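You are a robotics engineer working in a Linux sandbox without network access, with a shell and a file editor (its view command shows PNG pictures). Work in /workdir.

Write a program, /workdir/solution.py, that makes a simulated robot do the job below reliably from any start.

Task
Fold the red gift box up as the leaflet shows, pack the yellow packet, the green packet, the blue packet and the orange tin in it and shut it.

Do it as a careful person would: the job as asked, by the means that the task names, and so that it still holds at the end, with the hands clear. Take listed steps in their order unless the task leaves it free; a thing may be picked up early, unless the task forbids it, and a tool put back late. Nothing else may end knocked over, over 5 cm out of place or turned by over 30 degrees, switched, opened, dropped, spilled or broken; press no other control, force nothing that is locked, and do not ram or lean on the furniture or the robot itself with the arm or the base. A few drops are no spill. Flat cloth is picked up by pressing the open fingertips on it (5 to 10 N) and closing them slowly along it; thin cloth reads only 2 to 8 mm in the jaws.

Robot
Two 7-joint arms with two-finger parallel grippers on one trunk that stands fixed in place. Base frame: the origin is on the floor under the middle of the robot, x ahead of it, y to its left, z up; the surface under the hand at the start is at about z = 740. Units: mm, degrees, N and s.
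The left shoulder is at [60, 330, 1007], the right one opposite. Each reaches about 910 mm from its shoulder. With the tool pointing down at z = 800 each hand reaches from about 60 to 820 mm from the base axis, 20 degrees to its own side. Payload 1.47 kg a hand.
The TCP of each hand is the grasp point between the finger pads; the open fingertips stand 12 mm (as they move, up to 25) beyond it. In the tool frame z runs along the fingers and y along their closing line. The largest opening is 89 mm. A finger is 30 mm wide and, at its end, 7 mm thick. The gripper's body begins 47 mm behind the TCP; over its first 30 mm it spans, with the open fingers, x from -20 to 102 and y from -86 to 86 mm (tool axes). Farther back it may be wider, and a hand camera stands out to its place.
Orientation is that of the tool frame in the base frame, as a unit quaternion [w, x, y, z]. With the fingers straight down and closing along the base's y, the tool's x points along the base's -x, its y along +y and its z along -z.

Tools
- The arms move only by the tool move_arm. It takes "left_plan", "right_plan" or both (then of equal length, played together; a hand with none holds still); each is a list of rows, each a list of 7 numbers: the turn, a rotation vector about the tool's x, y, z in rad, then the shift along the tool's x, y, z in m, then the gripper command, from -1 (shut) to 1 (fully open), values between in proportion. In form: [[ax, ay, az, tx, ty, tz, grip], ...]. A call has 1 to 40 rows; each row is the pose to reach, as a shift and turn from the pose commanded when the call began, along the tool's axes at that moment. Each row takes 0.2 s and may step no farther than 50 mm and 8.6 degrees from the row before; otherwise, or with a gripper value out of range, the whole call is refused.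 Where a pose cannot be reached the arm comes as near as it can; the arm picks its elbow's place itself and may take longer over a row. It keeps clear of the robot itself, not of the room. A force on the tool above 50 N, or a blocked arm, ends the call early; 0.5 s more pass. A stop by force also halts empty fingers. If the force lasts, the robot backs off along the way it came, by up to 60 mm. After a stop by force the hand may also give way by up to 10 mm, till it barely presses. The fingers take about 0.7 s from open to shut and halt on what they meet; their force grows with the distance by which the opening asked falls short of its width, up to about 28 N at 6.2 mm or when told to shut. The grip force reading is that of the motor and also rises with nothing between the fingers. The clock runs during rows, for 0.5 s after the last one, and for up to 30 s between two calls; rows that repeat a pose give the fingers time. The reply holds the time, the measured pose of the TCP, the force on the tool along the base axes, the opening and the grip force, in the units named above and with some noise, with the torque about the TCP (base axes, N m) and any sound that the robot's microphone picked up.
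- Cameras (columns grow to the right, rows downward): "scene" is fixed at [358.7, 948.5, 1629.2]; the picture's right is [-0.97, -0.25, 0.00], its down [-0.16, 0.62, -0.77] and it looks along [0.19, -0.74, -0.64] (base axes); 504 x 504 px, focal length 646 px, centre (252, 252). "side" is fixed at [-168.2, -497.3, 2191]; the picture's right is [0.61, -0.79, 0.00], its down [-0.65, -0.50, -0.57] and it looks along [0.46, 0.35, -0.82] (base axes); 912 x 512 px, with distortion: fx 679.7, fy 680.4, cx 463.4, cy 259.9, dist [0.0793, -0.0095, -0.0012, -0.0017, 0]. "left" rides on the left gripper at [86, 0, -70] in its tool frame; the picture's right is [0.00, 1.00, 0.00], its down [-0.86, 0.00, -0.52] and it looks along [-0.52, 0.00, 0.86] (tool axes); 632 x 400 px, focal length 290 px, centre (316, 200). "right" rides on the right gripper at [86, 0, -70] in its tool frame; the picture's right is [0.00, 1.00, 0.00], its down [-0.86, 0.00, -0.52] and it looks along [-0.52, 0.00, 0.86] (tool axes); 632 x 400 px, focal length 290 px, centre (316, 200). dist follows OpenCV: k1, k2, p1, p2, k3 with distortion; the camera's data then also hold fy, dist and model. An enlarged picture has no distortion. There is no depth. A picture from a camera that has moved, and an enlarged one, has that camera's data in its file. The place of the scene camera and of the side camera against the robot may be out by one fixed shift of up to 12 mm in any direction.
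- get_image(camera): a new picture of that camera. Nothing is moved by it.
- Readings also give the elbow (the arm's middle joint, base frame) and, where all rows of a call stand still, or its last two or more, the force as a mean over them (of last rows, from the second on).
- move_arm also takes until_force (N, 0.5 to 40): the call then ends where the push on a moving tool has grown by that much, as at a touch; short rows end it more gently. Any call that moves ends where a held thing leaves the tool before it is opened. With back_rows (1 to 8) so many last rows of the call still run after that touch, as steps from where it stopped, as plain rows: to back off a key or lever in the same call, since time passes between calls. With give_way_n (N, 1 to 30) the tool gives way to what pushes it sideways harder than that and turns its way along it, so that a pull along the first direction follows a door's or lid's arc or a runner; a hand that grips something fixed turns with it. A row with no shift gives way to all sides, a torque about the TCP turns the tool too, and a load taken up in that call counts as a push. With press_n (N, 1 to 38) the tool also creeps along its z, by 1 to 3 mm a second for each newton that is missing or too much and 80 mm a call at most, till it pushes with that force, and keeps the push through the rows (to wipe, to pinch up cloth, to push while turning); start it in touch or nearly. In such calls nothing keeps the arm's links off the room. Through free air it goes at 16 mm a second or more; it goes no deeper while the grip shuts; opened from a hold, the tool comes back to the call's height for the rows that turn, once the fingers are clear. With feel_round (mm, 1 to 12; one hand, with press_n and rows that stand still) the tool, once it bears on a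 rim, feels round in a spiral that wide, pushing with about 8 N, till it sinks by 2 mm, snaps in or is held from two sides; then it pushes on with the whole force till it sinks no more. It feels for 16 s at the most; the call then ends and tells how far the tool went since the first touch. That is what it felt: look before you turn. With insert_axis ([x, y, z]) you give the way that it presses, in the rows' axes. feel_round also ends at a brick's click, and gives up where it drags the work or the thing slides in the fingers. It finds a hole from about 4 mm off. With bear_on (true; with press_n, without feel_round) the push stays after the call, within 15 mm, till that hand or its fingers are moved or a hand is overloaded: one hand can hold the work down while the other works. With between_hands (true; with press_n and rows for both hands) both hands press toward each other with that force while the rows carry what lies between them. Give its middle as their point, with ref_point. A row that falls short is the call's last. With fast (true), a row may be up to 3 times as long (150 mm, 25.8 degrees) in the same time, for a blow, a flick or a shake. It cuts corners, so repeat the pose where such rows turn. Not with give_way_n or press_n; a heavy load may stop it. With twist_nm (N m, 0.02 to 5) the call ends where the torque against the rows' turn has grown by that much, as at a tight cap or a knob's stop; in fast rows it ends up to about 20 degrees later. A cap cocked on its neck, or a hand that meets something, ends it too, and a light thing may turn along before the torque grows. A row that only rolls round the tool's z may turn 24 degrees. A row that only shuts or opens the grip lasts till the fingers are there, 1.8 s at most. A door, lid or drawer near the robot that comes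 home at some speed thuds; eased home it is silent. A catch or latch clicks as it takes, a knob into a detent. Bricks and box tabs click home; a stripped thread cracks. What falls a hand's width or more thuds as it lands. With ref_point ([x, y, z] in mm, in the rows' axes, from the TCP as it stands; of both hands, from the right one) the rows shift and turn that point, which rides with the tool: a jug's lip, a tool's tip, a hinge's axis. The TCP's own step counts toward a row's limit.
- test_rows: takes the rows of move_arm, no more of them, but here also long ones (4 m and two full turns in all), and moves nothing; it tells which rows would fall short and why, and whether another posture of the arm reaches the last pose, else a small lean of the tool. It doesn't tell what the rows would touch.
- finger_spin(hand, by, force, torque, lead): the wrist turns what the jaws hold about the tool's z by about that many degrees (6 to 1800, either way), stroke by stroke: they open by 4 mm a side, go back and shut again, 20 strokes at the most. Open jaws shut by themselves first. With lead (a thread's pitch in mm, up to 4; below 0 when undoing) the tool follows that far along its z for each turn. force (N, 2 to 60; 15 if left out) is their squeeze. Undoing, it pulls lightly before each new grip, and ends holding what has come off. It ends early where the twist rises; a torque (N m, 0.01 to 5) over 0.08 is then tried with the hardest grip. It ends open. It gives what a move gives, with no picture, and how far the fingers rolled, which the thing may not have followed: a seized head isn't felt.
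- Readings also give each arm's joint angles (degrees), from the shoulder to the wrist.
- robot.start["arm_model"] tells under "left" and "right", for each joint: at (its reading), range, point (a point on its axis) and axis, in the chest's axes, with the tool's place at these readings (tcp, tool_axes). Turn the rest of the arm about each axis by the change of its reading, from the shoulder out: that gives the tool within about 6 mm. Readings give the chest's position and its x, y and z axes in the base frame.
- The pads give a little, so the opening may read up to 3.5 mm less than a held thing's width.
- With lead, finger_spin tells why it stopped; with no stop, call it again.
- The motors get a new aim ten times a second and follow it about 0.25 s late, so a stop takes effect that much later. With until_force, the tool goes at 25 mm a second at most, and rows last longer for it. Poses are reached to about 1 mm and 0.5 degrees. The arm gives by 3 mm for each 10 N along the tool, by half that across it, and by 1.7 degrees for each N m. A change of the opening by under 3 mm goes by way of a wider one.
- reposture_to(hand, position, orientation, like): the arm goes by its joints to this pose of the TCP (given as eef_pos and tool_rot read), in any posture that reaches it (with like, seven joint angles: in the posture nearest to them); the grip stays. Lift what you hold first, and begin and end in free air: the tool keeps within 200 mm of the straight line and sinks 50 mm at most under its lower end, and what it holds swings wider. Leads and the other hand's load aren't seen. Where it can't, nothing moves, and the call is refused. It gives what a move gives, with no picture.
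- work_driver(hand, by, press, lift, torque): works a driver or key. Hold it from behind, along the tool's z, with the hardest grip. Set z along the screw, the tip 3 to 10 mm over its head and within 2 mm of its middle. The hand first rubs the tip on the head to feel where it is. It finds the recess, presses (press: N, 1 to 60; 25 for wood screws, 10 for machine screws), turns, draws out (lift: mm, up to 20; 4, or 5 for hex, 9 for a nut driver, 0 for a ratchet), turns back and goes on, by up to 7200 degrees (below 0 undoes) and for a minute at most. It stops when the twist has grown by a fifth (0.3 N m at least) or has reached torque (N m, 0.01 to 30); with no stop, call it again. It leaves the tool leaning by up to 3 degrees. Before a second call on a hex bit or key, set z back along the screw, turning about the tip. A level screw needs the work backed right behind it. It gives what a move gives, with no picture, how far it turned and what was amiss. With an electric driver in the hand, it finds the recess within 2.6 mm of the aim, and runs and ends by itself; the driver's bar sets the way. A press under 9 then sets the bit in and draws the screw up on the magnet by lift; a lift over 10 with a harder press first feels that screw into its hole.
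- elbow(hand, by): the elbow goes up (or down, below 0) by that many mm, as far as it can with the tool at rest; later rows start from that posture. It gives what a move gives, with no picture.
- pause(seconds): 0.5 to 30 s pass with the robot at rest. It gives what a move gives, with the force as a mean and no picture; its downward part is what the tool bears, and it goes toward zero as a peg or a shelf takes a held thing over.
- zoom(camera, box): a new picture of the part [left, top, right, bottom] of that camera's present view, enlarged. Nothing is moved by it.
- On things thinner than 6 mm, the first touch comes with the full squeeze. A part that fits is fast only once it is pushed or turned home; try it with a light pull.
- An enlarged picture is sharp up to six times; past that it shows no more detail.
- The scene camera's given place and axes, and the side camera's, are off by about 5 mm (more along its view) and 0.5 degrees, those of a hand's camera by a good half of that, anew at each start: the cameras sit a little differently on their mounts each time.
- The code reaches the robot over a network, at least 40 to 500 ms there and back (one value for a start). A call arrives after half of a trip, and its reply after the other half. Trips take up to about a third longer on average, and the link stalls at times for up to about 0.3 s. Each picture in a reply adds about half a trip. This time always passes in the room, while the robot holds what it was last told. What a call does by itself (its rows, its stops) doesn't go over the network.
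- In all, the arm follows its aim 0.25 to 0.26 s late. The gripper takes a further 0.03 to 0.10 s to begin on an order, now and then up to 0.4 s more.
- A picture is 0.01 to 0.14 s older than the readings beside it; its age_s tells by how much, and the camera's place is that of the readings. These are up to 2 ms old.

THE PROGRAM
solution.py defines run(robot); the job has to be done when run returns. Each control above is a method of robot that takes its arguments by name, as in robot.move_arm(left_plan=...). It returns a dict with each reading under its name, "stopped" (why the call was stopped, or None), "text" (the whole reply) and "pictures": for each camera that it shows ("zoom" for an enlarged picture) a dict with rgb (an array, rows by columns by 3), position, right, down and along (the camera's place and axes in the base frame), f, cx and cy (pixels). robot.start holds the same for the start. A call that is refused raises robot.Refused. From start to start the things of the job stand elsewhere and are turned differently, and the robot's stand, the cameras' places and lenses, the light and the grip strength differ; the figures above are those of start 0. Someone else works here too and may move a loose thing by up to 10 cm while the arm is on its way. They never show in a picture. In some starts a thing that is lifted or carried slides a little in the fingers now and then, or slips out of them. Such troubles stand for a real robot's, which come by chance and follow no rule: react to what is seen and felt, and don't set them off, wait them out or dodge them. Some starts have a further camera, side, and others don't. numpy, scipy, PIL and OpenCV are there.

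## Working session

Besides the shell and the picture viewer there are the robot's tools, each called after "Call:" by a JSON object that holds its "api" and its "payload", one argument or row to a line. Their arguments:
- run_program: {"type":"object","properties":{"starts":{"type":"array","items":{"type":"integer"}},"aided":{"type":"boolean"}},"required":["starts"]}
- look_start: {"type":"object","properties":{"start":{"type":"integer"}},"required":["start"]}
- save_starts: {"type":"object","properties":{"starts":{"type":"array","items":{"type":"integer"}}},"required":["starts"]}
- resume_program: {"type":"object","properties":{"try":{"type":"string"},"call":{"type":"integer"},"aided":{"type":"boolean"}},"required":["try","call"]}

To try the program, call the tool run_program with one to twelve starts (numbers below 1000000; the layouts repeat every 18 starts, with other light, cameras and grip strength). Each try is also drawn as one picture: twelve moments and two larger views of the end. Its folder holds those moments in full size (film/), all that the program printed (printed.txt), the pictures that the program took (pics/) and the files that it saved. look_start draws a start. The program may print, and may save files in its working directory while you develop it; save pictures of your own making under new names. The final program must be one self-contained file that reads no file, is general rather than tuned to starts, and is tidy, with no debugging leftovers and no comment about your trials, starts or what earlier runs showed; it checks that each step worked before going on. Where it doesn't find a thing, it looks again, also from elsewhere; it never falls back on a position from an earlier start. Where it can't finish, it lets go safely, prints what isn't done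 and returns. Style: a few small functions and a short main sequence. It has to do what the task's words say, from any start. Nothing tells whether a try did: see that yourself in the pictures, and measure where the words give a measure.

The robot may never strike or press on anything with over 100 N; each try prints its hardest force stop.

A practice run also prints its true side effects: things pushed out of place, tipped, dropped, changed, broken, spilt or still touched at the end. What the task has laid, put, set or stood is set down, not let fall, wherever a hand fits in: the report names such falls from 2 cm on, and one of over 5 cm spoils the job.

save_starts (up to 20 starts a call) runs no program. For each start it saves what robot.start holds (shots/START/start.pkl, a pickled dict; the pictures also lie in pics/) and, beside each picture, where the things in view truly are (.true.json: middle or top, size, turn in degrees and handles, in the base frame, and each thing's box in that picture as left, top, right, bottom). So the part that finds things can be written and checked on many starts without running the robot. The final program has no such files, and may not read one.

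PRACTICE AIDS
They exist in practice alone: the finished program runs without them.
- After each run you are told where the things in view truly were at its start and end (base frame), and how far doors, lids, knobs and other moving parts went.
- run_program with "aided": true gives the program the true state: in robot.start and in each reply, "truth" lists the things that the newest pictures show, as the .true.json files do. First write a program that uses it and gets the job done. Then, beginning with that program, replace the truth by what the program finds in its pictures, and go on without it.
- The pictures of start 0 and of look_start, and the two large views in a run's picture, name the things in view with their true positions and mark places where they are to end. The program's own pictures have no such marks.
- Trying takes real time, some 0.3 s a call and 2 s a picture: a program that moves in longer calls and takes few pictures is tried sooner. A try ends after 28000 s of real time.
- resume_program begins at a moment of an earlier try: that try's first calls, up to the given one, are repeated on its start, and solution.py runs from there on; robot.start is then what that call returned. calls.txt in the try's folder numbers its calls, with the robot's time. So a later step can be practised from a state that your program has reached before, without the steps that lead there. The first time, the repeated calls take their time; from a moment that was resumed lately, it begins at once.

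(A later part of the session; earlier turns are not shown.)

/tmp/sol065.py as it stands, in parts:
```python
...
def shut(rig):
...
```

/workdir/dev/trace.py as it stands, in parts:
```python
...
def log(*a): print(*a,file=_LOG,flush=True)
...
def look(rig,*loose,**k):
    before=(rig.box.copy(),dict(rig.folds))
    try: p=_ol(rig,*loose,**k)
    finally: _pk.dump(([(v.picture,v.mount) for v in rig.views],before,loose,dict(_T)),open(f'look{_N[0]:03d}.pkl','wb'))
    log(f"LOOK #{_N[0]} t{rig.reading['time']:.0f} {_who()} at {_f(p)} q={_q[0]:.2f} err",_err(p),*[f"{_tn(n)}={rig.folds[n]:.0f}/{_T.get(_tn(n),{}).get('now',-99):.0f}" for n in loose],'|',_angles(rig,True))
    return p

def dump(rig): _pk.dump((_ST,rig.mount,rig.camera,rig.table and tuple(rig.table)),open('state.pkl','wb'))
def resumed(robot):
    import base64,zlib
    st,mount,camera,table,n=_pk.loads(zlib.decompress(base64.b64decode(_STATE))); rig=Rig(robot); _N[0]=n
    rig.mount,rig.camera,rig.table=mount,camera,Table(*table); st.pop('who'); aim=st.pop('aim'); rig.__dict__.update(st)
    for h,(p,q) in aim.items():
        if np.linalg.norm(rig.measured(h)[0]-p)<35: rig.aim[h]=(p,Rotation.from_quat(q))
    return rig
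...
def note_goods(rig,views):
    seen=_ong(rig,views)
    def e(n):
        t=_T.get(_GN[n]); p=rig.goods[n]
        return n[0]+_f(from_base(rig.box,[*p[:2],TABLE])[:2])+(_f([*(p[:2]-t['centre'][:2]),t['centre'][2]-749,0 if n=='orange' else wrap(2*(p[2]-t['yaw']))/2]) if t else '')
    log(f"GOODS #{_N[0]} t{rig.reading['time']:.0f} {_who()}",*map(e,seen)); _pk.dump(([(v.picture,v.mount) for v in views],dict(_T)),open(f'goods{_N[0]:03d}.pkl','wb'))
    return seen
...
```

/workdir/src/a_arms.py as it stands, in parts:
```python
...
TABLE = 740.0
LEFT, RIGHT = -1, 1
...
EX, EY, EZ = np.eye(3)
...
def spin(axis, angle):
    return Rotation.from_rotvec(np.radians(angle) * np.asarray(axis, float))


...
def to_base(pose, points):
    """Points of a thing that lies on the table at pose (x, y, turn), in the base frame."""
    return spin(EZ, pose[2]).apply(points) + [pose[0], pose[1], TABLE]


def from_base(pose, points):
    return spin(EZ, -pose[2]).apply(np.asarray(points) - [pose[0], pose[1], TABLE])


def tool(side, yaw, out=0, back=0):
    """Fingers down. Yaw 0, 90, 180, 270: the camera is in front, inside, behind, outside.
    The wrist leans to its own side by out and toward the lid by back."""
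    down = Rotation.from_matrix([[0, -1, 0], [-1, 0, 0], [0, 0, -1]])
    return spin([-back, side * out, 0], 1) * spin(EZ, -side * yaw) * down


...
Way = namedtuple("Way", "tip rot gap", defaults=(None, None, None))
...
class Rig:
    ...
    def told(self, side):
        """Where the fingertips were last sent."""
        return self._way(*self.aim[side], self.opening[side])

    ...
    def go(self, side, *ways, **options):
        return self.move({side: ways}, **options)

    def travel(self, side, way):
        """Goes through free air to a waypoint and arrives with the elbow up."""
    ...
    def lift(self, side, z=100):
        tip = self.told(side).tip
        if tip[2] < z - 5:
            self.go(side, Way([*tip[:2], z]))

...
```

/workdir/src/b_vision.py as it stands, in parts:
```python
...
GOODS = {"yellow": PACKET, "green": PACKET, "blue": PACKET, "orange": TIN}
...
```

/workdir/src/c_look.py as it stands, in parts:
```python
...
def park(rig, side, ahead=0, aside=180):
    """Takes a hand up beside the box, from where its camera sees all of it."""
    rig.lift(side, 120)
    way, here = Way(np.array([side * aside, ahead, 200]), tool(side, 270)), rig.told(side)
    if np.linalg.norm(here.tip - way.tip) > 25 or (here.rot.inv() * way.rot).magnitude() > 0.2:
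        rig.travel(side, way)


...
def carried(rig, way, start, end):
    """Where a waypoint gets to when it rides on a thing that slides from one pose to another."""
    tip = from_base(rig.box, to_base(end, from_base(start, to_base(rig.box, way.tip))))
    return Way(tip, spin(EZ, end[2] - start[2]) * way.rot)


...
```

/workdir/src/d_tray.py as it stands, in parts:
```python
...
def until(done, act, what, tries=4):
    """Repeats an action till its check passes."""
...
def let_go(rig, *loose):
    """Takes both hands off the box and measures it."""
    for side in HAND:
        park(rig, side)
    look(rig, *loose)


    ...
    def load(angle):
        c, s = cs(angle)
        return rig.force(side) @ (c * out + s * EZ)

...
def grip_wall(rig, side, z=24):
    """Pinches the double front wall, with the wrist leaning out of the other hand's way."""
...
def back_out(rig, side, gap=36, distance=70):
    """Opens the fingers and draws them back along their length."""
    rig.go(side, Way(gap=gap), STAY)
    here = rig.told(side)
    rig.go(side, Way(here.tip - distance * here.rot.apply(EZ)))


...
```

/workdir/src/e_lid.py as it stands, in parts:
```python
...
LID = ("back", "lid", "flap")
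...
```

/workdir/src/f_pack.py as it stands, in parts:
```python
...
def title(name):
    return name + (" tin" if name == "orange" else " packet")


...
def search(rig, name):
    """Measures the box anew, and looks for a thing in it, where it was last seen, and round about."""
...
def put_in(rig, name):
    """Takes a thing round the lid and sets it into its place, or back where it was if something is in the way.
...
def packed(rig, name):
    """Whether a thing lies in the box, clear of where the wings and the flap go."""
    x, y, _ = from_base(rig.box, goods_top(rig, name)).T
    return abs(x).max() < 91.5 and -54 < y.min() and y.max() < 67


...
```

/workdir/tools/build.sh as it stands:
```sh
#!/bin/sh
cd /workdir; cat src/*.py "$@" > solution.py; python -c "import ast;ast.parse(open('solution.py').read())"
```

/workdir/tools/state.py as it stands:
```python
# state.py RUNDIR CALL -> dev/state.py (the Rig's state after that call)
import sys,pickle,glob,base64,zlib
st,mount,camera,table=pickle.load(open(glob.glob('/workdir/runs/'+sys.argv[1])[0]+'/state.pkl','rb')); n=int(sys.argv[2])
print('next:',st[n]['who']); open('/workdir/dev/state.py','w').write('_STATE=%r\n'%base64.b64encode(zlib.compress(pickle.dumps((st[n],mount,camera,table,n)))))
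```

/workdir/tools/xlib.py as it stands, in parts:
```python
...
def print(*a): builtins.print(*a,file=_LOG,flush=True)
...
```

```bash
cd /workdir; tools/pk 080
```

```text
LOOK #363 t826 check_box:1232<search at (444 217 -90) q=0.64 back wall=6 lid=14 lid flap=20 | 
GOODS #365 t829 look_down:1227 y(-1 37) g(170 -0)
GOODS #367 t832 look_down:1227 o(172 369)
PLAN orange tip(0.0 -6.6 10.2) w50 lean33 yaw151 open18 slot(0, -20, 315) yaw45 strain 18 0
  #370 t845 fetch:1284<pick_up l(174 375 40)F(1 0 -0)g0  
  #371 t847 fetch:1285<pick_up l(174 374 26)F(-0 -0 -0)g0  box  touch
  #372 t850 fetch:1286<pick_up l(203 317 25)F(0 1 2)g0  
  #373 t852 fetch:1287<pick_up l(203 313 164)F(-0 0 -0)g0  
LOOK #375 t854 check_box:1232<search at (444 218 -90) q=0.66 back wall=5 lid=15 lid flap=17 | 
GOODS #377 t860 look_down:1227 y(-1 37) g(170 1) o(199 307)
PLAN orange tip(0.0 -4.4 7.6) w50 lean22 yaw166 open18 slot(0, -20, 315) yaw45 strain 0 0
GOODS #381 t869 pick_up:1303 o(201 312)
!! #386 carry:1336 stopped in row 10 (right hand): the held thing left the tool; the commanded pose is now the measured one
  #386 t879 carry:1336 r(199 275 82)F(-0 0 -1)g38  box  touch
LOOK #388 t881 check_box:1232<search at (444 218 -90) q=0.62 back wall=5 lid=15 lid flap=18 | 
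GOODS #391 t886 look_down:1227 y(-1 36) g(171 0)
GOODS #393 t890 look_down:1227 b(221 150) o(195 309)
PLAN orange tip(0.0 -4.4 7.6) w50 lean22 yaw178 open18 slot(0, -20, 345) yaw15 strain 0 0
GOODS #397 t899 pick_up:1303 o(194 309)
  #402 t912 carry:1336 r(191 1 85)F(0 0 -0)g50  
LOOK #403 t912 put_in:1365<run at (444 217 -90) q=0.65 | 
  #404 t915 carry:1336 r(-1 -26 83)F(0 -0 -1)g50  
  #405 t919 set_down:1341 r(-1 -24 11)F(0 -1 1)g50  box  touch
  #406 t920 set_down:1344 r(-1 -24 11)F(-0 -0 -0)g57  
  #407 t922 set_down:1345 r(-1 -25 83)F(-1 -0 -0)g57  
LOOK #409 t923 check_box:1232<search at (444 217 -90) q=0.62 back wall=5 lid=16 lid flap=17 | 
GOODS #412 t929 look_down:1227 y(-3 36) g(169 -1) o(-2 -20)
PLAN green tip(0.0 2.4 5.1) w70 lean-12 yaw89 open18 slot(-63, 1, 90) yaw270 strain 0 0
GOODS #415 t935 pick_up:1303 g(169 -1) b(223 151)
  #420 t949 carry:1336 r(172 0 83)F(1 -0 -1)g70  
LOOK #421 t949 put_in:1365<run at (444 218 -90) q=0.66 | 
  #422 t953 carry:1336 r(-65 1 83)F(-1 0 -1)g70  
  #423 t956 set_down:1341 r(-66 2 13)F(0 1 1)g70  box  touch
  #424 t958 set_down:1344 r(-65 3 13)F(0 0 -1)g77  
  #425 t959 set_down:1345 r(-64 2 78)F(-0 0 -1)g77  
LOOK #427 t961 check_box:1232<search at (444 218 -90) q=0.67 back wall=5 lid=15 lid flap=14 | 
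GOODS #430 t970 look_down:1227 y(-1 36) g(-64 1) o(0 -20)
PLAN blue tip(0.0 0.0 2.0) w70 lean0 yaw109 open18 slot(63, 1, 270) yaw90 strain 0 0
GOODS #433 t977 pick_up:1303 b(223 151)
  #438 t987 carry:1336 r(190 1 80)F(1 -0 -1)g70  
```

```bash
cd /workdir; cat > dev/t_set.py <<'E'

def shove(rig,name,*places):
    top=from_base(rig.box,[*rig.goods[name][:2],TABLE+18]); rot=tool(RIGHT,180,35); off=np.array([10,0,4])
    rig.lift(RIGHT,165); rig.travel(RIGHT,Way(top+off+120*EZ,rot,0)); rig.go(RIGHT,Way(top+off+15*EZ))
    rig.go(RIGHT,Way(top+off-12*EZ),until_force=3); z=rig.told(RIGHT).tip[2]-3
    rig.go(RIGHT,Way([*rig.told(RIGHT).tip[:2],z]),*[Way([x+10,y,z]) for x,y in places],speed=40)
    back_out(rig,RIGHT,0,60)
    rig.goods[name]=np.array([*to_base(rig.box,[*places[-1],0])[:2],rig.goods[name][2]]); search(rig,name)
def run(robot):
    rig=resumed(robot)
    try:
        look(rig,*LID); note_goods(rig,rig.views); park(rig,LEFT,aside=250)
        shove(rig,'orange',(170,280),(165,232),(112,232)); shove(rig,'blue',(239,330),(70,335))
        log('HOLD set up')
        for name in ('blue','orange','yellow','green'):
            for _ in range(6):
                if put_in(rig,name) and packed(rig,name): break
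        log('HOLD push box')
        grip_wall(rig,RIGHT,38); rig.go(RIGHT,carried(rig,rig.told(RIGHT),rig.box,rig.box+[-38,10,10]),speed=60,turn=20); back_out(rig,RIGHT)
        search(rig,'orange')
        for name in GOODS:
            until(lambda: packed(rig, name), lambda: put_in(rig, name), f"the {title(name)} is not in the box", 2)
        let_go(rig,*LID); shut(rig)
    except Failed as e: log('FAILED',e); print(e)
    finally: dump(rig)
E
python tools/state.py 079_start1009 287; tools/build.sh dev/trace.py dev/state.py dev/t_set.py
```

```text
next: park:472<pack
```

Call:
{"api": "resume_program", "payload": {
  "try": "079_start1009",
  "call": 287
}}

```text
start 1009: the program ran to its end; ended at 1067 s after 235 calls; force stops 0; side effects: ur stem tipped; ur stem was pushed out of place; picture: runs/081_start1009/film.png
truly, at the start (base frame, mm): red gift box middle [545.0, 239.0, 741.0], turned -79.0 degrees; yellow packet middle [440.0, 5.0, 749.0], turned -23.0 degrees; red gift box inside top [547.0, 239.0, 743.0], turned -79.0 degrees; green packet middle [526.0, 14.0, 749.0], turned -80.0 degrees; blue packet middle [667.0, -24.0, 749.0], turned -27.0 degrees; orange tin middle [799.0, 19.0, 749.0], turned -82.0 degrees; spreader disc middle [464.0, -130.0, 748.0], turned 90.0 degrees; herb basket middle [569.0, -125.0, 767.0], turned 90.0 degrees; red tea plaque middle [434.0, -240.0, 766.0], turned -90.0 degrees; red gift box right front ear middle [477.0, 96.0, 741.0], turned to -0.0 degrees (shut 90.0, open 0.0); riser stem middle [684.0, -135.0, 822.0], turned 90.0 degrees; red gift box right side middle [570.0, 115.0, 741.0], turned to 0.0 degrees (shut 90.0, open 0.0); red gift box inner wall middle [399.0, 209.0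, 741.0], turned to -0.0 degrees (shut 90.0, open 0.0); red gift box wall top middle [426.0, 215.0, 741.0], turned to -0.0 degrees (shut 90.0, open 0.0); red gift box front wall middle [453.0, 220.0, 741.0], turned to -0.0 degrees (shut 90.0, open 0.0); red gift box left front ear middle [428.0, 343.0, 741.0], turned to -0.0 degrees (shut 90.0, open 0.0)
truly, at the end (base frame, mm): red gift box middle [460.0, 231.0, 741.0], turned -90.0 degrees; yellow packet middle [494.0, 231.0, 752.0], turned -90.0 degrees; red gift box inside top [462.0, 231.0, 743.0], turned -90.0 degrees; green packet middle [461.0, 296.0, 752.0], turned -179.0 degrees; blue packet middle [459.0, 168.0, 752.0], turned 0.0 degrees; orange tin middle [441.0, 229.0, 752.0], turned -11.0 degrees; red gift box left lid wing middle [463.0, 329.0, 772.0], turned to 88.8 degrees (shut 90.0, open 0.0); red gift box right lid wing middle [465.0, 135.0, 772.0], turned to 91.5 degrees (shut 90.0, open 0.0); red gift box right side middle [460.0, 129.0, 766.0], turned to 89.5 degrees (shut 90.0, open 0.0); red gift box left side middle [459.0, 333.0, 766.0], turned to 89.5 degrees (shut 90.0, open 0.0); red gift box left back ear middle [525.0, 306.0, 766.0], turned to 89.4 degrees (shut 90.0, open 0.0); red gift box right front ear middle [394.0, 158.0, 766.0], turned to 89.6 degrees (shut 90.0, open 0.0); red gift box left front ear middle [393.0, 303.0, 766.0], turned to 89.6 degrees (shut 90.0, open 0.0); red gift box right back ear middle [526.0, 157.0, 766.0], turned to 89.4 degrees (shut 90.0, open 0.0); red gift box lid middle [467.0, 231.0, 790.0], turned to 92.6 degrees (shut 90.0, open 0.0); red gift box wall top middle [394.0, 231.0, 791.0], turned to 88.6 degrees (shut 90.0, open 0.0)
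truly, parts that move: red gift box right front ear turns from 90 (shut) to 0 (open) degrees: -0 at the start, -3.8 to 146.4 on the way, 89.6 at the end; red gift box right side turns from 90 (shut) to 0 (open) degrees: 0 at the start, 0 to 136.3 on the way, 89.5 at the end; red gift box inner wall turns from 90 (shut) to 0 (open) degrees: -0 at the start, -0 to 109.2 on the way, 90.6 at the end; red gift box wall top turns from 90 (shut) to 0 (open) degrees: -0 at the start, -0 to 97.5 on the way, 88.6 at the end; red gift box front wall turns from 90 (shut) to 0 (open) degrees: -0 at the start, -0.1 to 90.6 on the way, 89.4 at the end; red gift box left front ear turns from 90 (shut) to 0 (open) degrees: -0 at the start, -2.2 to 147.5 on the way, 89.6 at the end; red gift box left side turns from 90 (shut) to 0 (open) degrees: 0 at the start, 0 to 135.4 on the way, 89.5 at the end; red gift box back wall turns from 90 (shut) to 0 (open) degrees: -0 at the start, -1.7 to 69.2 on the way, 10.1 at the end
```

```bash
cd /workdir; tools/pk 081 200 | grep -v "set_down:134[45]" | head -70
```

```text
LOOK #289 t616 run:1524<<module> at (440 220 -91) q=0.97 back wall=11 lid=12 lid flap=77 | 
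GOODS #289 t616 run:1524<<module> y(215 3) g(205 89) b(238 231) o(192 359)
!! #292 refused reposture_to it found no way there; nothing moved shove:1516<run
!! #293 shove:1516<run right hand out of reach, approached as far as the arm can: row 11 (row 11: the arm is stretched; short by 5.0 mm and 1.0 degree
!! #294 shove:1516<run right hand out of reach, approached as far as the arm can: row 1 (row 1: the arm is stretched; short by 17.0 mm and 4.0 degrees
!! #295 shove:1516<run right hand out of reach, approached as far as the arm can: row 1 (row 1: the arm is stretched; short by 10.0 mm and 0.0 degrees
!! #296 shove:1516<run right hand out of reach, approached as far as the arm can: row 1 (row 1: the arm is stretched; short by 10.0 mm and 0.0 degrees
!! #297 shove:1516<run right hand out of reach, approached as far as the arm can: row 1 (row 1: the arm is stretched; short by 24.0 mm and 0.0 degrees
!! #298 shove:1516<run right hand out of reach, approached as far as the arm can: row 1 (row 1: the arm is stretched; short by 19.0 mm and 0.0 degrees
!! #299 shove:1517<run right hand out of reach, approached as far as the arm can: row 1 (row 1: the arm is stretched; short by 13.0 mm and 0.0 degrees
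!! #300 shove:1517<run right hand out of reach, approached as far as the arm can: row 1 (row 1: the arm is stretched; short by 9.0 mm and 0.0 degrees)
!! #301 shove:1517<run right hand out of reach, approached as far as the arm can: row 1 (row 1: the arm is stretched; short by 23.0 mm and 0.0 degrees
!! #302 shove:1517<run right hand out of reach, approached as far as the arm can: row 1 (row 1: the arm is stretched; short by 22.0 mm and 0.0 degrees
LOOK #307 t646 check_box:1232<search at (440 219 -91) q=0.95 back wall=11 lid=11 lid flap=76 | 
GOODS #310 t652 look_down:1227 y(215 1) g(203 90)
GOODS #312 t655 look_down:1227 g(202 90) b(239 230) o(195 363)
!! #317 shove:1518<run right hand out of reach, approached as far as the arm can: row 17 (row 17: the arm is stretched; short by 4.0 mm and 0.0 degree
!! #318 shove:1518<run right hand out of reach, approached as far as the arm can: row 3 (row 3: the arm is stretched; short by 9.0 mm and 0.0 degrees)
!! #319 shove:1518<run right hand out of reach, approached as far as the arm can: row 2 (row 2: the arm is stretched; short by 6.0 mm and 0.0 degrees)
!! #320 shove:1518<run right hand out of reach, approached as far as the arm can: row 1 (row 1: the arm is stretched; short by 4.0 mm and 0.0 degrees)
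!! #321 shove:1518<run right hand out of reach, approached as far as the arm can: row 1 (row 1: the arm is stretched; short by 5.0 mm and 0.0 degrees)
!! #322 shove:1518<run right hand out of reach, approached as far as the arm can: row 2 (row 2: the arm is stretched; short by 8.0 mm and 0.0 degrees)
!! #323 shove:1518<run right hand out of reach, approached as far as the arm can: row 1 (row 1: the arm is stretched; short by 7.0 mm and 0.0 degrees)
!! #324 shove:1518<run right hand out of reach, approached as far as the arm can: row 1 (row 1: the arm is stretched; short by 4.0 mm and 0.0 degrees)
!! #325 shove:1518<run right hand out of reach, approached as far as the arm can: row 1 (row 1: the arm is stretched; short by 6.0 mm and 0.0 degrees)
!! #326 shove:1518<run right hand out of reach, approached as far as the arm can: row 1 (row 1: the arm is stretched; short by 4.0 mm and 0.0 degrees)
!! #327 shove:1518<run right hand out of reach, approached as far as the arm can: row 1 (row 1: the arm is stretched; short by 6.0 mm and 0.0 degrees)
!! #328 shove:1518<run right hand out of reach, approached as far as the arm can: row 1 (row 1: the arm is stretched; short by 5.0 mm and 0.0 degrees)
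!! #329 shove:1518<run right hand out of reach, approached as far as the arm can: row 1 (row 1: the arm is stretched; short by 6.0 mm and 0.0 degrees)
!! #330 shove:1518<run right hand out of reach, approached as far as the arm can: row 1 (row 1: the arm is stretched; short by 6.0 mm and 0.0 degrees)
!! #331 shove:1518<run right hand out of reach, approached as far as the arm can: row 1 (row 1: the arm is stretched; short by 5.0 mm and 0.0 degrees)
!! #332 shove:1518<run right hand out of reach, approached as far as the arm can: row 1 (row 1: the arm is stretched; short by 7.0 mm and 0.0 degrees)
!! #333 shove:1518<run right hand out of reach, approached as far as the arm can: row 1 (row 1: the arm is stretched; short by 6.0 mm and 0.0 degrees)
!! #334 shove:1518<run right hand out of reach, approached as far as the arm can: row 1 (row 1: the arm is stretched; short by 6.0 mm and 0.0 degrees)
!! #335 shove:1518<run right hand out of reach, approached as far as the arm can: row 1 (row 1: the arm is stretched; short by 6.0 mm and 0.0 degrees)
LOOK #339 t690 check_box:1232<search at (440 220 -91) q=0.95 back wall=10 lid=12 lid flap=76 | 
GOODS #342 t697 look_down:1227 y(213 2) g(203 90)
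GOODS #344 t701 look_down:1227 b(168 318) o(144 376)
HOLD set up
PLAN blue tip(0.0 -6.6 10.2) w70 lean33 yaw115 open18 slot(63, 1, 270) yaw90 strain 0 0
GOODS #347 t706 pick_up:1303 b(168 318) o(144 376)
  #352 t718 carry:1336 r(193 0 87)F(-0 1 -1)g70  
LOOK #353 t718 put_in:1365<run at (440 220 -91) q=0.96 | 
  #354 t722 carry:1336 r(59 2 86)F(1 -1 -0)g70  
  #355 t726 set_down:1341 r(59 2 14)F(-1 0 0)g70  box  touch
LOOK #359 t730 check_box:1232<search at (440 220 -91) q=0.95 back wall=10 lid=12 lid flap=77 | 
GOODS #362 t735 look_down:1227 y(213 2) g(204 90) b(66 1)
PLAN orange tip(0.0 -6.6 10.2) w50 lean33 yaw154 open18 slot(0, -20, 330) yaw30 strain 31 0
  #365 t747 fetch:1284<pick_up l(145 380 40)F(0 1 -0)g0  
  #366 t749 fetch:1285<pick_up l(145 381 24)F(-0 0 1)g0  box  touch
  #367 t752 fetch:1286<pick_up l(177 326 24)F(-1 1 3)g0  
  #368 t753 fetch:1287<pick_up l(177 324 165)F(0 -0 0)g0  
LOOK #370 t756 check_box:1232<search at (441 220 -91) q=0.94 back wall=10 lid=12 lid flap=77 | 
GOODS #372 t762 look_down:1227 y(213 2) g(203 90) b(66 1)
GOODS #374 t766 look_down:1227 o(175 320)
PLAN orange tip(0.0 -4.4 7.6) w50 lean22 yaw148 open18 slot(0, -20, 315) yaw45 strain 1 0
GOODS #378 t774 pick_up:1303 o(175 320)
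  #383 t785 carry:1336 r(190 -0 84)F(-0 -0 -1)g50  
LOOK #384 t785 put_in:1365<run at (441 219 -91) q=0.95 | 
  #385 t788 carry:1336 r(-3 -22 83)F(-0 1 0)g50  
  #386 t792 set_down:1341 r(-3 -23 11)F(0 -1 0)g50  box  touch
LOOK #390 t796 check_box:1232<search at (440 220 -91) q=0.96 back wall=10 lid=12 lid flap=76 | 
GOODS #393 t801 look_down:1227 y(213 2) g(203 90) b(66 2) o(2 -18)
PLAN yellow tip(0.0 0.0 7.0) w70 lean0 yaw113 open18 slot(0, 37, 180) yaw180 strain 0 0
GOODS #396 t806 pick_up:1303 y(214 4) g(206 89)
!! #401 carry:1336 stopped in row 10 (right hand): the held thing left the tool; the commanded pose is now the measured one
  #401 t815 carry:1336 r(208 4 79)F(0 -1 -0)g58  box  touch
LOOK #403 t816 check_box:1232<search at (441 220 -91) q=0.97 back wall=10 lid=12 lid flap=77 | 
GOODS #406 t821 look_down:1227 y(211 2) g(203 90) b(66 1) o(2 -18)
PLAN yellow tip(0.0 0.0 7.0) w70 lean0 yaw112 open18 slot(0, 37, 180) yaw180 strain 0 0
```

```bash
cd /workdir; tools/pk 081 400 | sed -n '/HOLD push/,$p' | head -14; python - <<'E'
import glob,os,cv2,numpy as np,pickle
ims=[]
for n in (289,312,344,347,374,378):
    v,_=pickle.load(open(f'/workdir/runs/081_start1009/goods{n:03d}.pkl','rb'))
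    im=cv2.resize(np.uint8(v[-1][0]['rgb'])[:,:,::-1],(395,250),interpolation=cv2.INTER_AREA); cv2.putText(im,str(n),(4,16),0,.55,(0,255,255),2); ims.append(im)
cv2.imwrite('/workdir/pics/m.png',np.vstack([np.hstack(ims[:3]),np.hstack(ims[3:])]))
E
```

```text
HOLD push box
  #444 t902 grip_wall:876<run r(25 -65 37)F(-0 1 0)g40  
  #445 t903 grip_wall:877<run r(25 -66 38)F(1 -0 0)g9  
LOOK #450 t909 check_box:1232<search at (401 230 -81) q=0.88 back wall=10 lid=12 lid flap=77 | 
  #452 t915 grip_wall:876<draw_back r(25 -66 37)F(-1 0 0)g40  
  #453 t917 grip_wall:877<draw_back r(25 -66 37)F(-0 0 0)g10  
  #454 t918 draw_back:1243<search r(23 -12 38)F(-0 -1 -0)g10  
  #455 t920 back_out:887<draw_back r(25 -66 38)F(-0 1 -0)g36  
  #456 t921 back_out:889<draw_back r(66 -65 96)F(-0 0 0)g36  
  #457 t923 check_box:1231<draw_back r(65 -65 165)F(-0 0 0)g36  
LOOK #458 t923 check_box:1232<draw_back at (458 230 -90) q=0.97 back wall=10 lid=12 lid flap=76 | 
GOODS #461 t930 look_down:1227 y(-0 35) g(-65 2) b(69 1) o(2 -18)
PLAN blue tip(0.0 0.0 2.0) w70 lean0 yaw273 open9 slot(63, 1, 270) yaw90 strain 0 0
GOODS #465 t940 pick_up:1303 y(-4 36) g(-68 2) b(55 1) o(-1 -18)
```

View /workdir/pics/m.png

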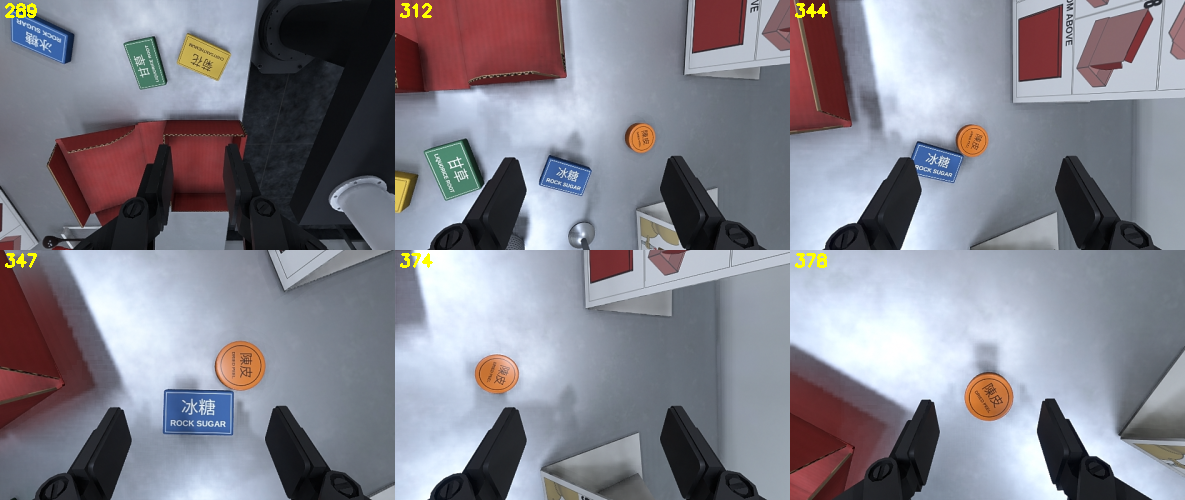

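```bash
cd /workdir; ls runs/081_start1009/film; python - <<'E'
import glob,os,cv2,numpy as np
fs=sorted(glob.glob('/workdir/runs/081_start1009/film/*.png'))
fs=[f for f in fs if 600<int(f.split('_')[-1][:-5])<830][:5]
ims=[]
for f in fs:
    im=cv2.resize(cv2.imread(f),(400,400),interpolation=cv2.INTER_AREA); cv2.putText(im,os.path.basename(f),(4,16),0,.55,(0,255,255),2); ims.append(im)
cv2.imwrite('/workdir/pics/m.png',np.hstack(ims))
E
```

```text
00_0s.png
01_54s.png
02_82s.png
03_127s.png
04_198s.png
05_275s.png
06_344s.png
07_476s.png
08_662s.png
09_863s.png
10_960s.png
11_1067s.png
```

View /workdir/pics/m.png

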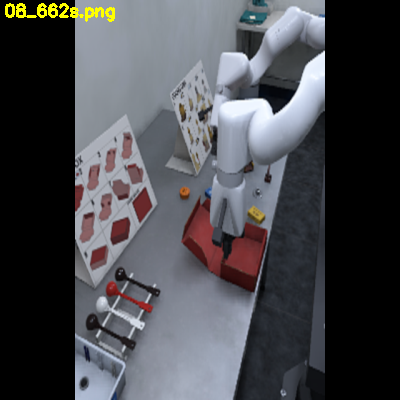

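```bash
cd /workdir; tools/pk 081 400 | sed -n '/HOLD push/,$p' | sed -n '15,24p'; python - <<'E'
s=open('/workdir/dev/t_set.py').read()
a=s.index('def shove'); b=s.index('def run')
s=s[:a]+'''def shove(rig,name,rot,off,*places):
    top=from_base(rig.box,[*rig.goods[name][:2],TABLE+18]); off=np.array(off)
    rig.lift(RIGHT,165); park(rig,RIGHT,-100,330); rig.travel(LEFT,Way(top+off+150*EZ,rot,0)); rig.go(LEFT,Way(top+off+15*EZ))
    rig.go(LEFT,Way(top+off-12*EZ),until_force=3); z=rig.told(LEFT).tip[2]-3
    rig.go(LEFT,Way([*rig.told(LEFT).tip[:2],z]),*[Way([x+off[0],y+off[1],z]) for x,y in places],speed=40)
    rig.lift(LEFT,170); park(rig,LEFT,aside=250)
    rig.goods[name]=np.array([*to_base(rig.box,[*places[-1],0])[:2],rig.goods[name][2]]); search(rig,name)
'''+s[b:]
s=s.replace("shove(rig,'orange',(170,280),(165,232),(112,232)); shove(rig,'blue',(239,330),(70,335))",
"lean=spin(EZ,-20)*tool(LEFT,180)*spin(EY,30)\n        shove(rig,'orange',lean,(5,14,7),(155,310)); shove(rig,'orange',tool(LEFT,90,0,-8),(14,0,0),(150,232),(112,232)); shove(rig,'blue',lean,(4,12,7),(225,330),(70,335))")
s=s.replace("('blue','orange','yellow','green')","('yellow','green','blue','orange')")
open('/workdir/dev/t_set.py','w').write(s)
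E
tools/build.sh dev/trace.py dev/state.py dev/t_set.py
```

```text
PLAN blue tip(0.0 0.0 2.0) w70 lean0 yaw91 open9 slot(63, 1, 270) yaw90 strain 0 0
GOODS #469 t950 pick_up:1303 y(0 36) b(70 1) o(3 -18)
PLAN blue tip(0.0 0.0 2.0) w70 lean0 yaw92 open9 slot(63, 1, 270) yaw90 strain 0 0
GOODS #473 t957 pick_up:1303 y(0 35) b(69 1) o(2 -18)
PLAN blue tip(0.0 0.0 2.0) w70 lean0 yaw93 open9 slot(63, 1, 270) yaw90 strain 0 0
GOODS #480 t969 pick_up:1303 y(0 36) b(70 1) o(2 -18)
  #485 t979 carry:1336 r(69 1 79)F(0 -1 0)g70  
LOOK #486 t979 put_in:1365<run at (458 230 -90) q=0.97 | 
  #487 t981 carry:1336 r(63 1 80)F(0 0 -1)g70  
  #488 t985 set_down:1341 r(64 0 3)F(-0 -0 1)g70  box  touch
```

Call:
{"api": "resume_program", "payload": {
  "try": "079_start1009",
  "call": 287
}}

```text
start 1009: the program ran to its end; ended at 1032 s after 184 calls; force stops 0; side effects: none; picture: runs/082_start1009/film.png
truly, at the start (base frame, mm): red gift box middle [545.0, 239.0, 741.0], turned -79.0 degrees; yellow packet middle [440.0, 5.0, 749.0], turned -23.0 degrees; red gift box inside top [547.0, 239.0, 743.0], turned -79.0 degrees; green packet middle [526.0, 14.0, 749.0], turned -80.0 degrees; blue packet middle [667.0, -24.0, 749.0], turned -27.0 degrees; orange tin middle [799.0, 19.0, 749.0], turned -82.0 degrees; spreader disc middle [464.0, -130.0, 748.0], turned 90.0 degrees; herb basket middle [569.0, -125.0, 767.0], turned 90.0 degrees; red tea plaque middle [434.0, -240.0, 766.0], turned -90.0 degrees; red gift box right front ear middle [477.0, 96.0, 741.0], turned to -0.0 degrees (shut 90.0, open 0.0); riser stem middle [684.0, -135.0, 822.0], turned 90.0 degrees; red gift box right side middle [570.0, 115.0, 741.0], turned to 0.0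 degrees (shut 90.0, open 0.0); red gift box inner wall middle [399.0, 209.0, 741.0], turned to -0.0 degrees (shut 90.0, open 0.0); red gift box wall top middle [426.0, 215.0, 741.0], turned to -0.0 degrees (shut 90.0, open 0.0); red gift box front wall middle [453.0, 220.0, 741.0], turned to -0.0 degrees (shut 90.0, open 0.0); red gift box left front ear middle [428.0, 343.0, 741.0], turned to -0.0 degrees (shut 90.0, open 0.0)
truly, at the end (base frame, mm): red gift box middle [459.0, 234.0, 741.0], turned -90.0 degrees; yellow packet middle [494.0, 234.0, 752.0], turned -89.0 degrees; red gift box inside top [460.0, 234.0, 743.0], turned -90.0 degrees; green packet middle [457.0, 295.0, 752.0], turned -179.0 degrees; blue packet middle [458.0, 167.0, 752.0], turned 1.0 degrees; orange tin middle [438.0, 231.0, 752.0], turned -19.0 degrees; red gift box left lid wing middle [462.0, 331.0, 772.0], turned to 88.8 degrees (shut 90.0, open 0.0); red gift box right lid wing middle [463.0, 137.0, 772.0], turned to 91.6 degrees (shut 90.0, open 0.0); red gift box left side middle [458.0, 335.0, 766.0], turned to 89.5 degrees (shut 90.0, open 0.0); red gift box right side middle [459.0, 132.0, 766.0], turned to 89.5 degrees (shut 90.0, open 0.0); red gift box left back ear middle [524.0, 308.0, 766.0], turned to 89.4 degrees (shut 90.0, open 0.0); red gift box right back ear middle [525.0, 160.0, 766.0], turned to 89.4 degrees (shut 90.0, open 0.0); red gift box lid middle [466.0, 234.0, 790.0], turned to 92.6 degrees (shut 90.0, open 0.0); red gift box wall top middle [392.0, 233.0, 791.0], turned to 88.4 degrees (shut 90.0, open 0.0); red gift box lid flap middle [401.0, 233.0, 770.0], turned to 87.0 degrees (shut 90.0, open 0.0); red gift box inner wall middle [396.0,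 233.0, 767.0], turned to 90.8 degrees (shut 90.0, open 0.0)
truly, parts that move: red gift box right front ear turns from 90 (shut) to 0 (open) degrees: -0 at the start, -0 to 89.6 on the way, 89.6 at the end; red gift box right side turns from 90 (shut) to 0 (open) degrees: 0 at the start, 0 to 89.5 on the way, 89.5 at the end; red gift box inner wall turns from 90 (shut) to 0 (open) degrees: -0 at the start, -0 to 90.9 on the way, 90.8 at the end; red gift box wall top turns from 90 (shut) to 0 (open) degrees: -0 at the start, -0 to 91.2 on the way, 88.4 at the end; red gift box front wall turns from 90 (shut) to 0 (open) degrees: -0 at the start, -0 to 90.5 on the way, 89.4 at the end; red gift box left front ear turns from 90 (shut) to 0 (open) degrees: -0 at the start, -0 to -0 on the way, -0 at the end; red gift box left side turns from 90 (shut) to 0 (open) degrees: 89.4 at the start, 89.3 to 89.5 on the way, 89.5 at the end; red gift box left back ear turns from 90 (shut) to 0 (open) degrees: 88.4 at the start, 88.3 to 90 on the way, 89.4 at the end
```

```bash
cd /workdir; tools/pk 082 300 | grep -v "set_down:134[45]\|shove.*out of reach" | sed -n '/PLAN blue/,/HOLD push/p' | head -44;  tools/pk 082 300 | sed -n '/HOLD push/,$p' | grep -E "LOOK|GOODS|FAIL|!!" | head -12
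```

```text
PLAN blue tip(0.0 -4.4 7.6) w70 lean22 yaw124 open18 slot(63, 1, 270) yaw90 strain 77 0
  #369 t810 fetch:1284<pick_up l(75 345 38)F(-1 -0 -0)g0  
  #370 t812 fetch:1285<pick_up l(73 346 13)F(0 0 -0)g0  
  #371 t814 fetch:1287<pick_up l(73 344 166)F(-1 -0 -0)g0  
LOOK #373 t816 check_box:1232<search at (440 219 -91) q=0.98 back wall=10 lid=12 lid flap=76 | 
GOODS #375 t822 look_down:1227 y(0 37) g(-62 2)
GOODS #377 t827 look_down:1227 b(168 328) o(115 231)
PLAN blue tip(0.0 -6.6 10.2) w70 lean33 yaw124 open18 slot(63, 1, 270) yaw90 strain 0 0
GOODS #380 t833 pick_up:1303 b(168 328) o(115 233)
  #385 t846 carry:1336 r(193 1 89)F(-0 -0 -0)g70  
LOOK #386 t846 put_in:1365<run at (440 219 -91) q=0.96 | 
  #387 t849 carry:1336 r(58 0 88)F(1 0 -0)g70  
  #388 t853 set_down:1341 r(59 1 14)F(-0 0 -0)g70  box  touch
LOOK #392 t858 check_box:1232<search at (440 220 -91) q=0.97 back wall=10 lid=12 lid flap=76 | 
GOODS #395 t862 look_down:1227 y(0 38) g(-62 2) b(67 0)
PLAN orange tip(0.0 -4.4 7.6) w50 lean22 yaw90 open18 slot(0, -20, 330) yaw30 strain 0 0
GOODS #399 t871 pick_up:1303
LOOK #401 t875 check_box:1232<search at (440 220 -91) q=0.97 back wall=9 lid=12 lid flap=76 | 
GOODS #404 t880 look_down:1227 y(0 37) g(-62 1) b(67 0)
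GOODS #406 t884 look_down:1227 o(113 234)
PLAN orange tip(0.0 -4.4 7.6) w50 lean22 yaw90 open18 slot(0, -20, 330) yaw30 strain 0 0
GOODS #410 t893 pick_up:1303
  #415 t904 carry:1336 r(189 -0 85)F(1 -0 -0)g49  
LOOK #416 t904 put_in:1365<run at (440 220 -89) q=0.94 | 
  #417 t908 carry:1336 r(-2 -24 84)F(-0 -0 -0)g49  
  #418 t912 set_down:1341 r(-1 -24 11)F(0 -0 0)g49  box  touch
LOOK #422 t916 check_box:1232<search at (440 221 -90) q=0.97 back wall=8 lid=11 lid flap=76 | 
GOODS #425 t920 look_down:1227 y(0 37) g(-62 1) b(67 -0) o(3 -20)
HOLD push box
LOOK #433 t938 check_box:1232<search at (403 232 -80) q=0.89 back wall=7 lid=13 lid flap=78 | 
LOOK #441 t953 check_box:1232<draw_back at (457 231 -90) q=0.97 back wall=8 lid=12 lid flap=76 | 
GOODS #444 t960 look_down:1227 y(-2 36) g(-64 0) b(65 -1) o(0 -21)
LOOK #448 t968 let_go:690<run at (457 233 -90) q=0.98 back wall=9 lid=10 lid flap=78 | 
LOOK #470 lid q=0.97 [459.3 234.4 -90.2  86.4 104.1] None None
```

```bash
cd /workdir && tools/build.sh && python tools/names.py | head -20; awk 'length>120' solution.py | head; wc -l solution.py; python -c "import ast;ast.parse(open('solution.py').read())"; grep -n "trace\|open(\|pickle\|truth" solution.py | head
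```

```text
unused local self in _fill
unused local self in _steps
unused local i in _steps
unused local t in _steps
unused local start in travel
unused local end in travel
unused local foot in goods_faces
unused local colour in spot
unused local z in spot
unused local colour in match_area
unused local colour in match_edges
unused local views in note_goods
unused local way in drag
unused local spot in genexpr
unused local lifted in prise
unused local rolling in roll_front
unused local x in genexpr
unused local y in genexpr
unused local angle in genexpr
unused local before in put_in
1425 solution.py
```

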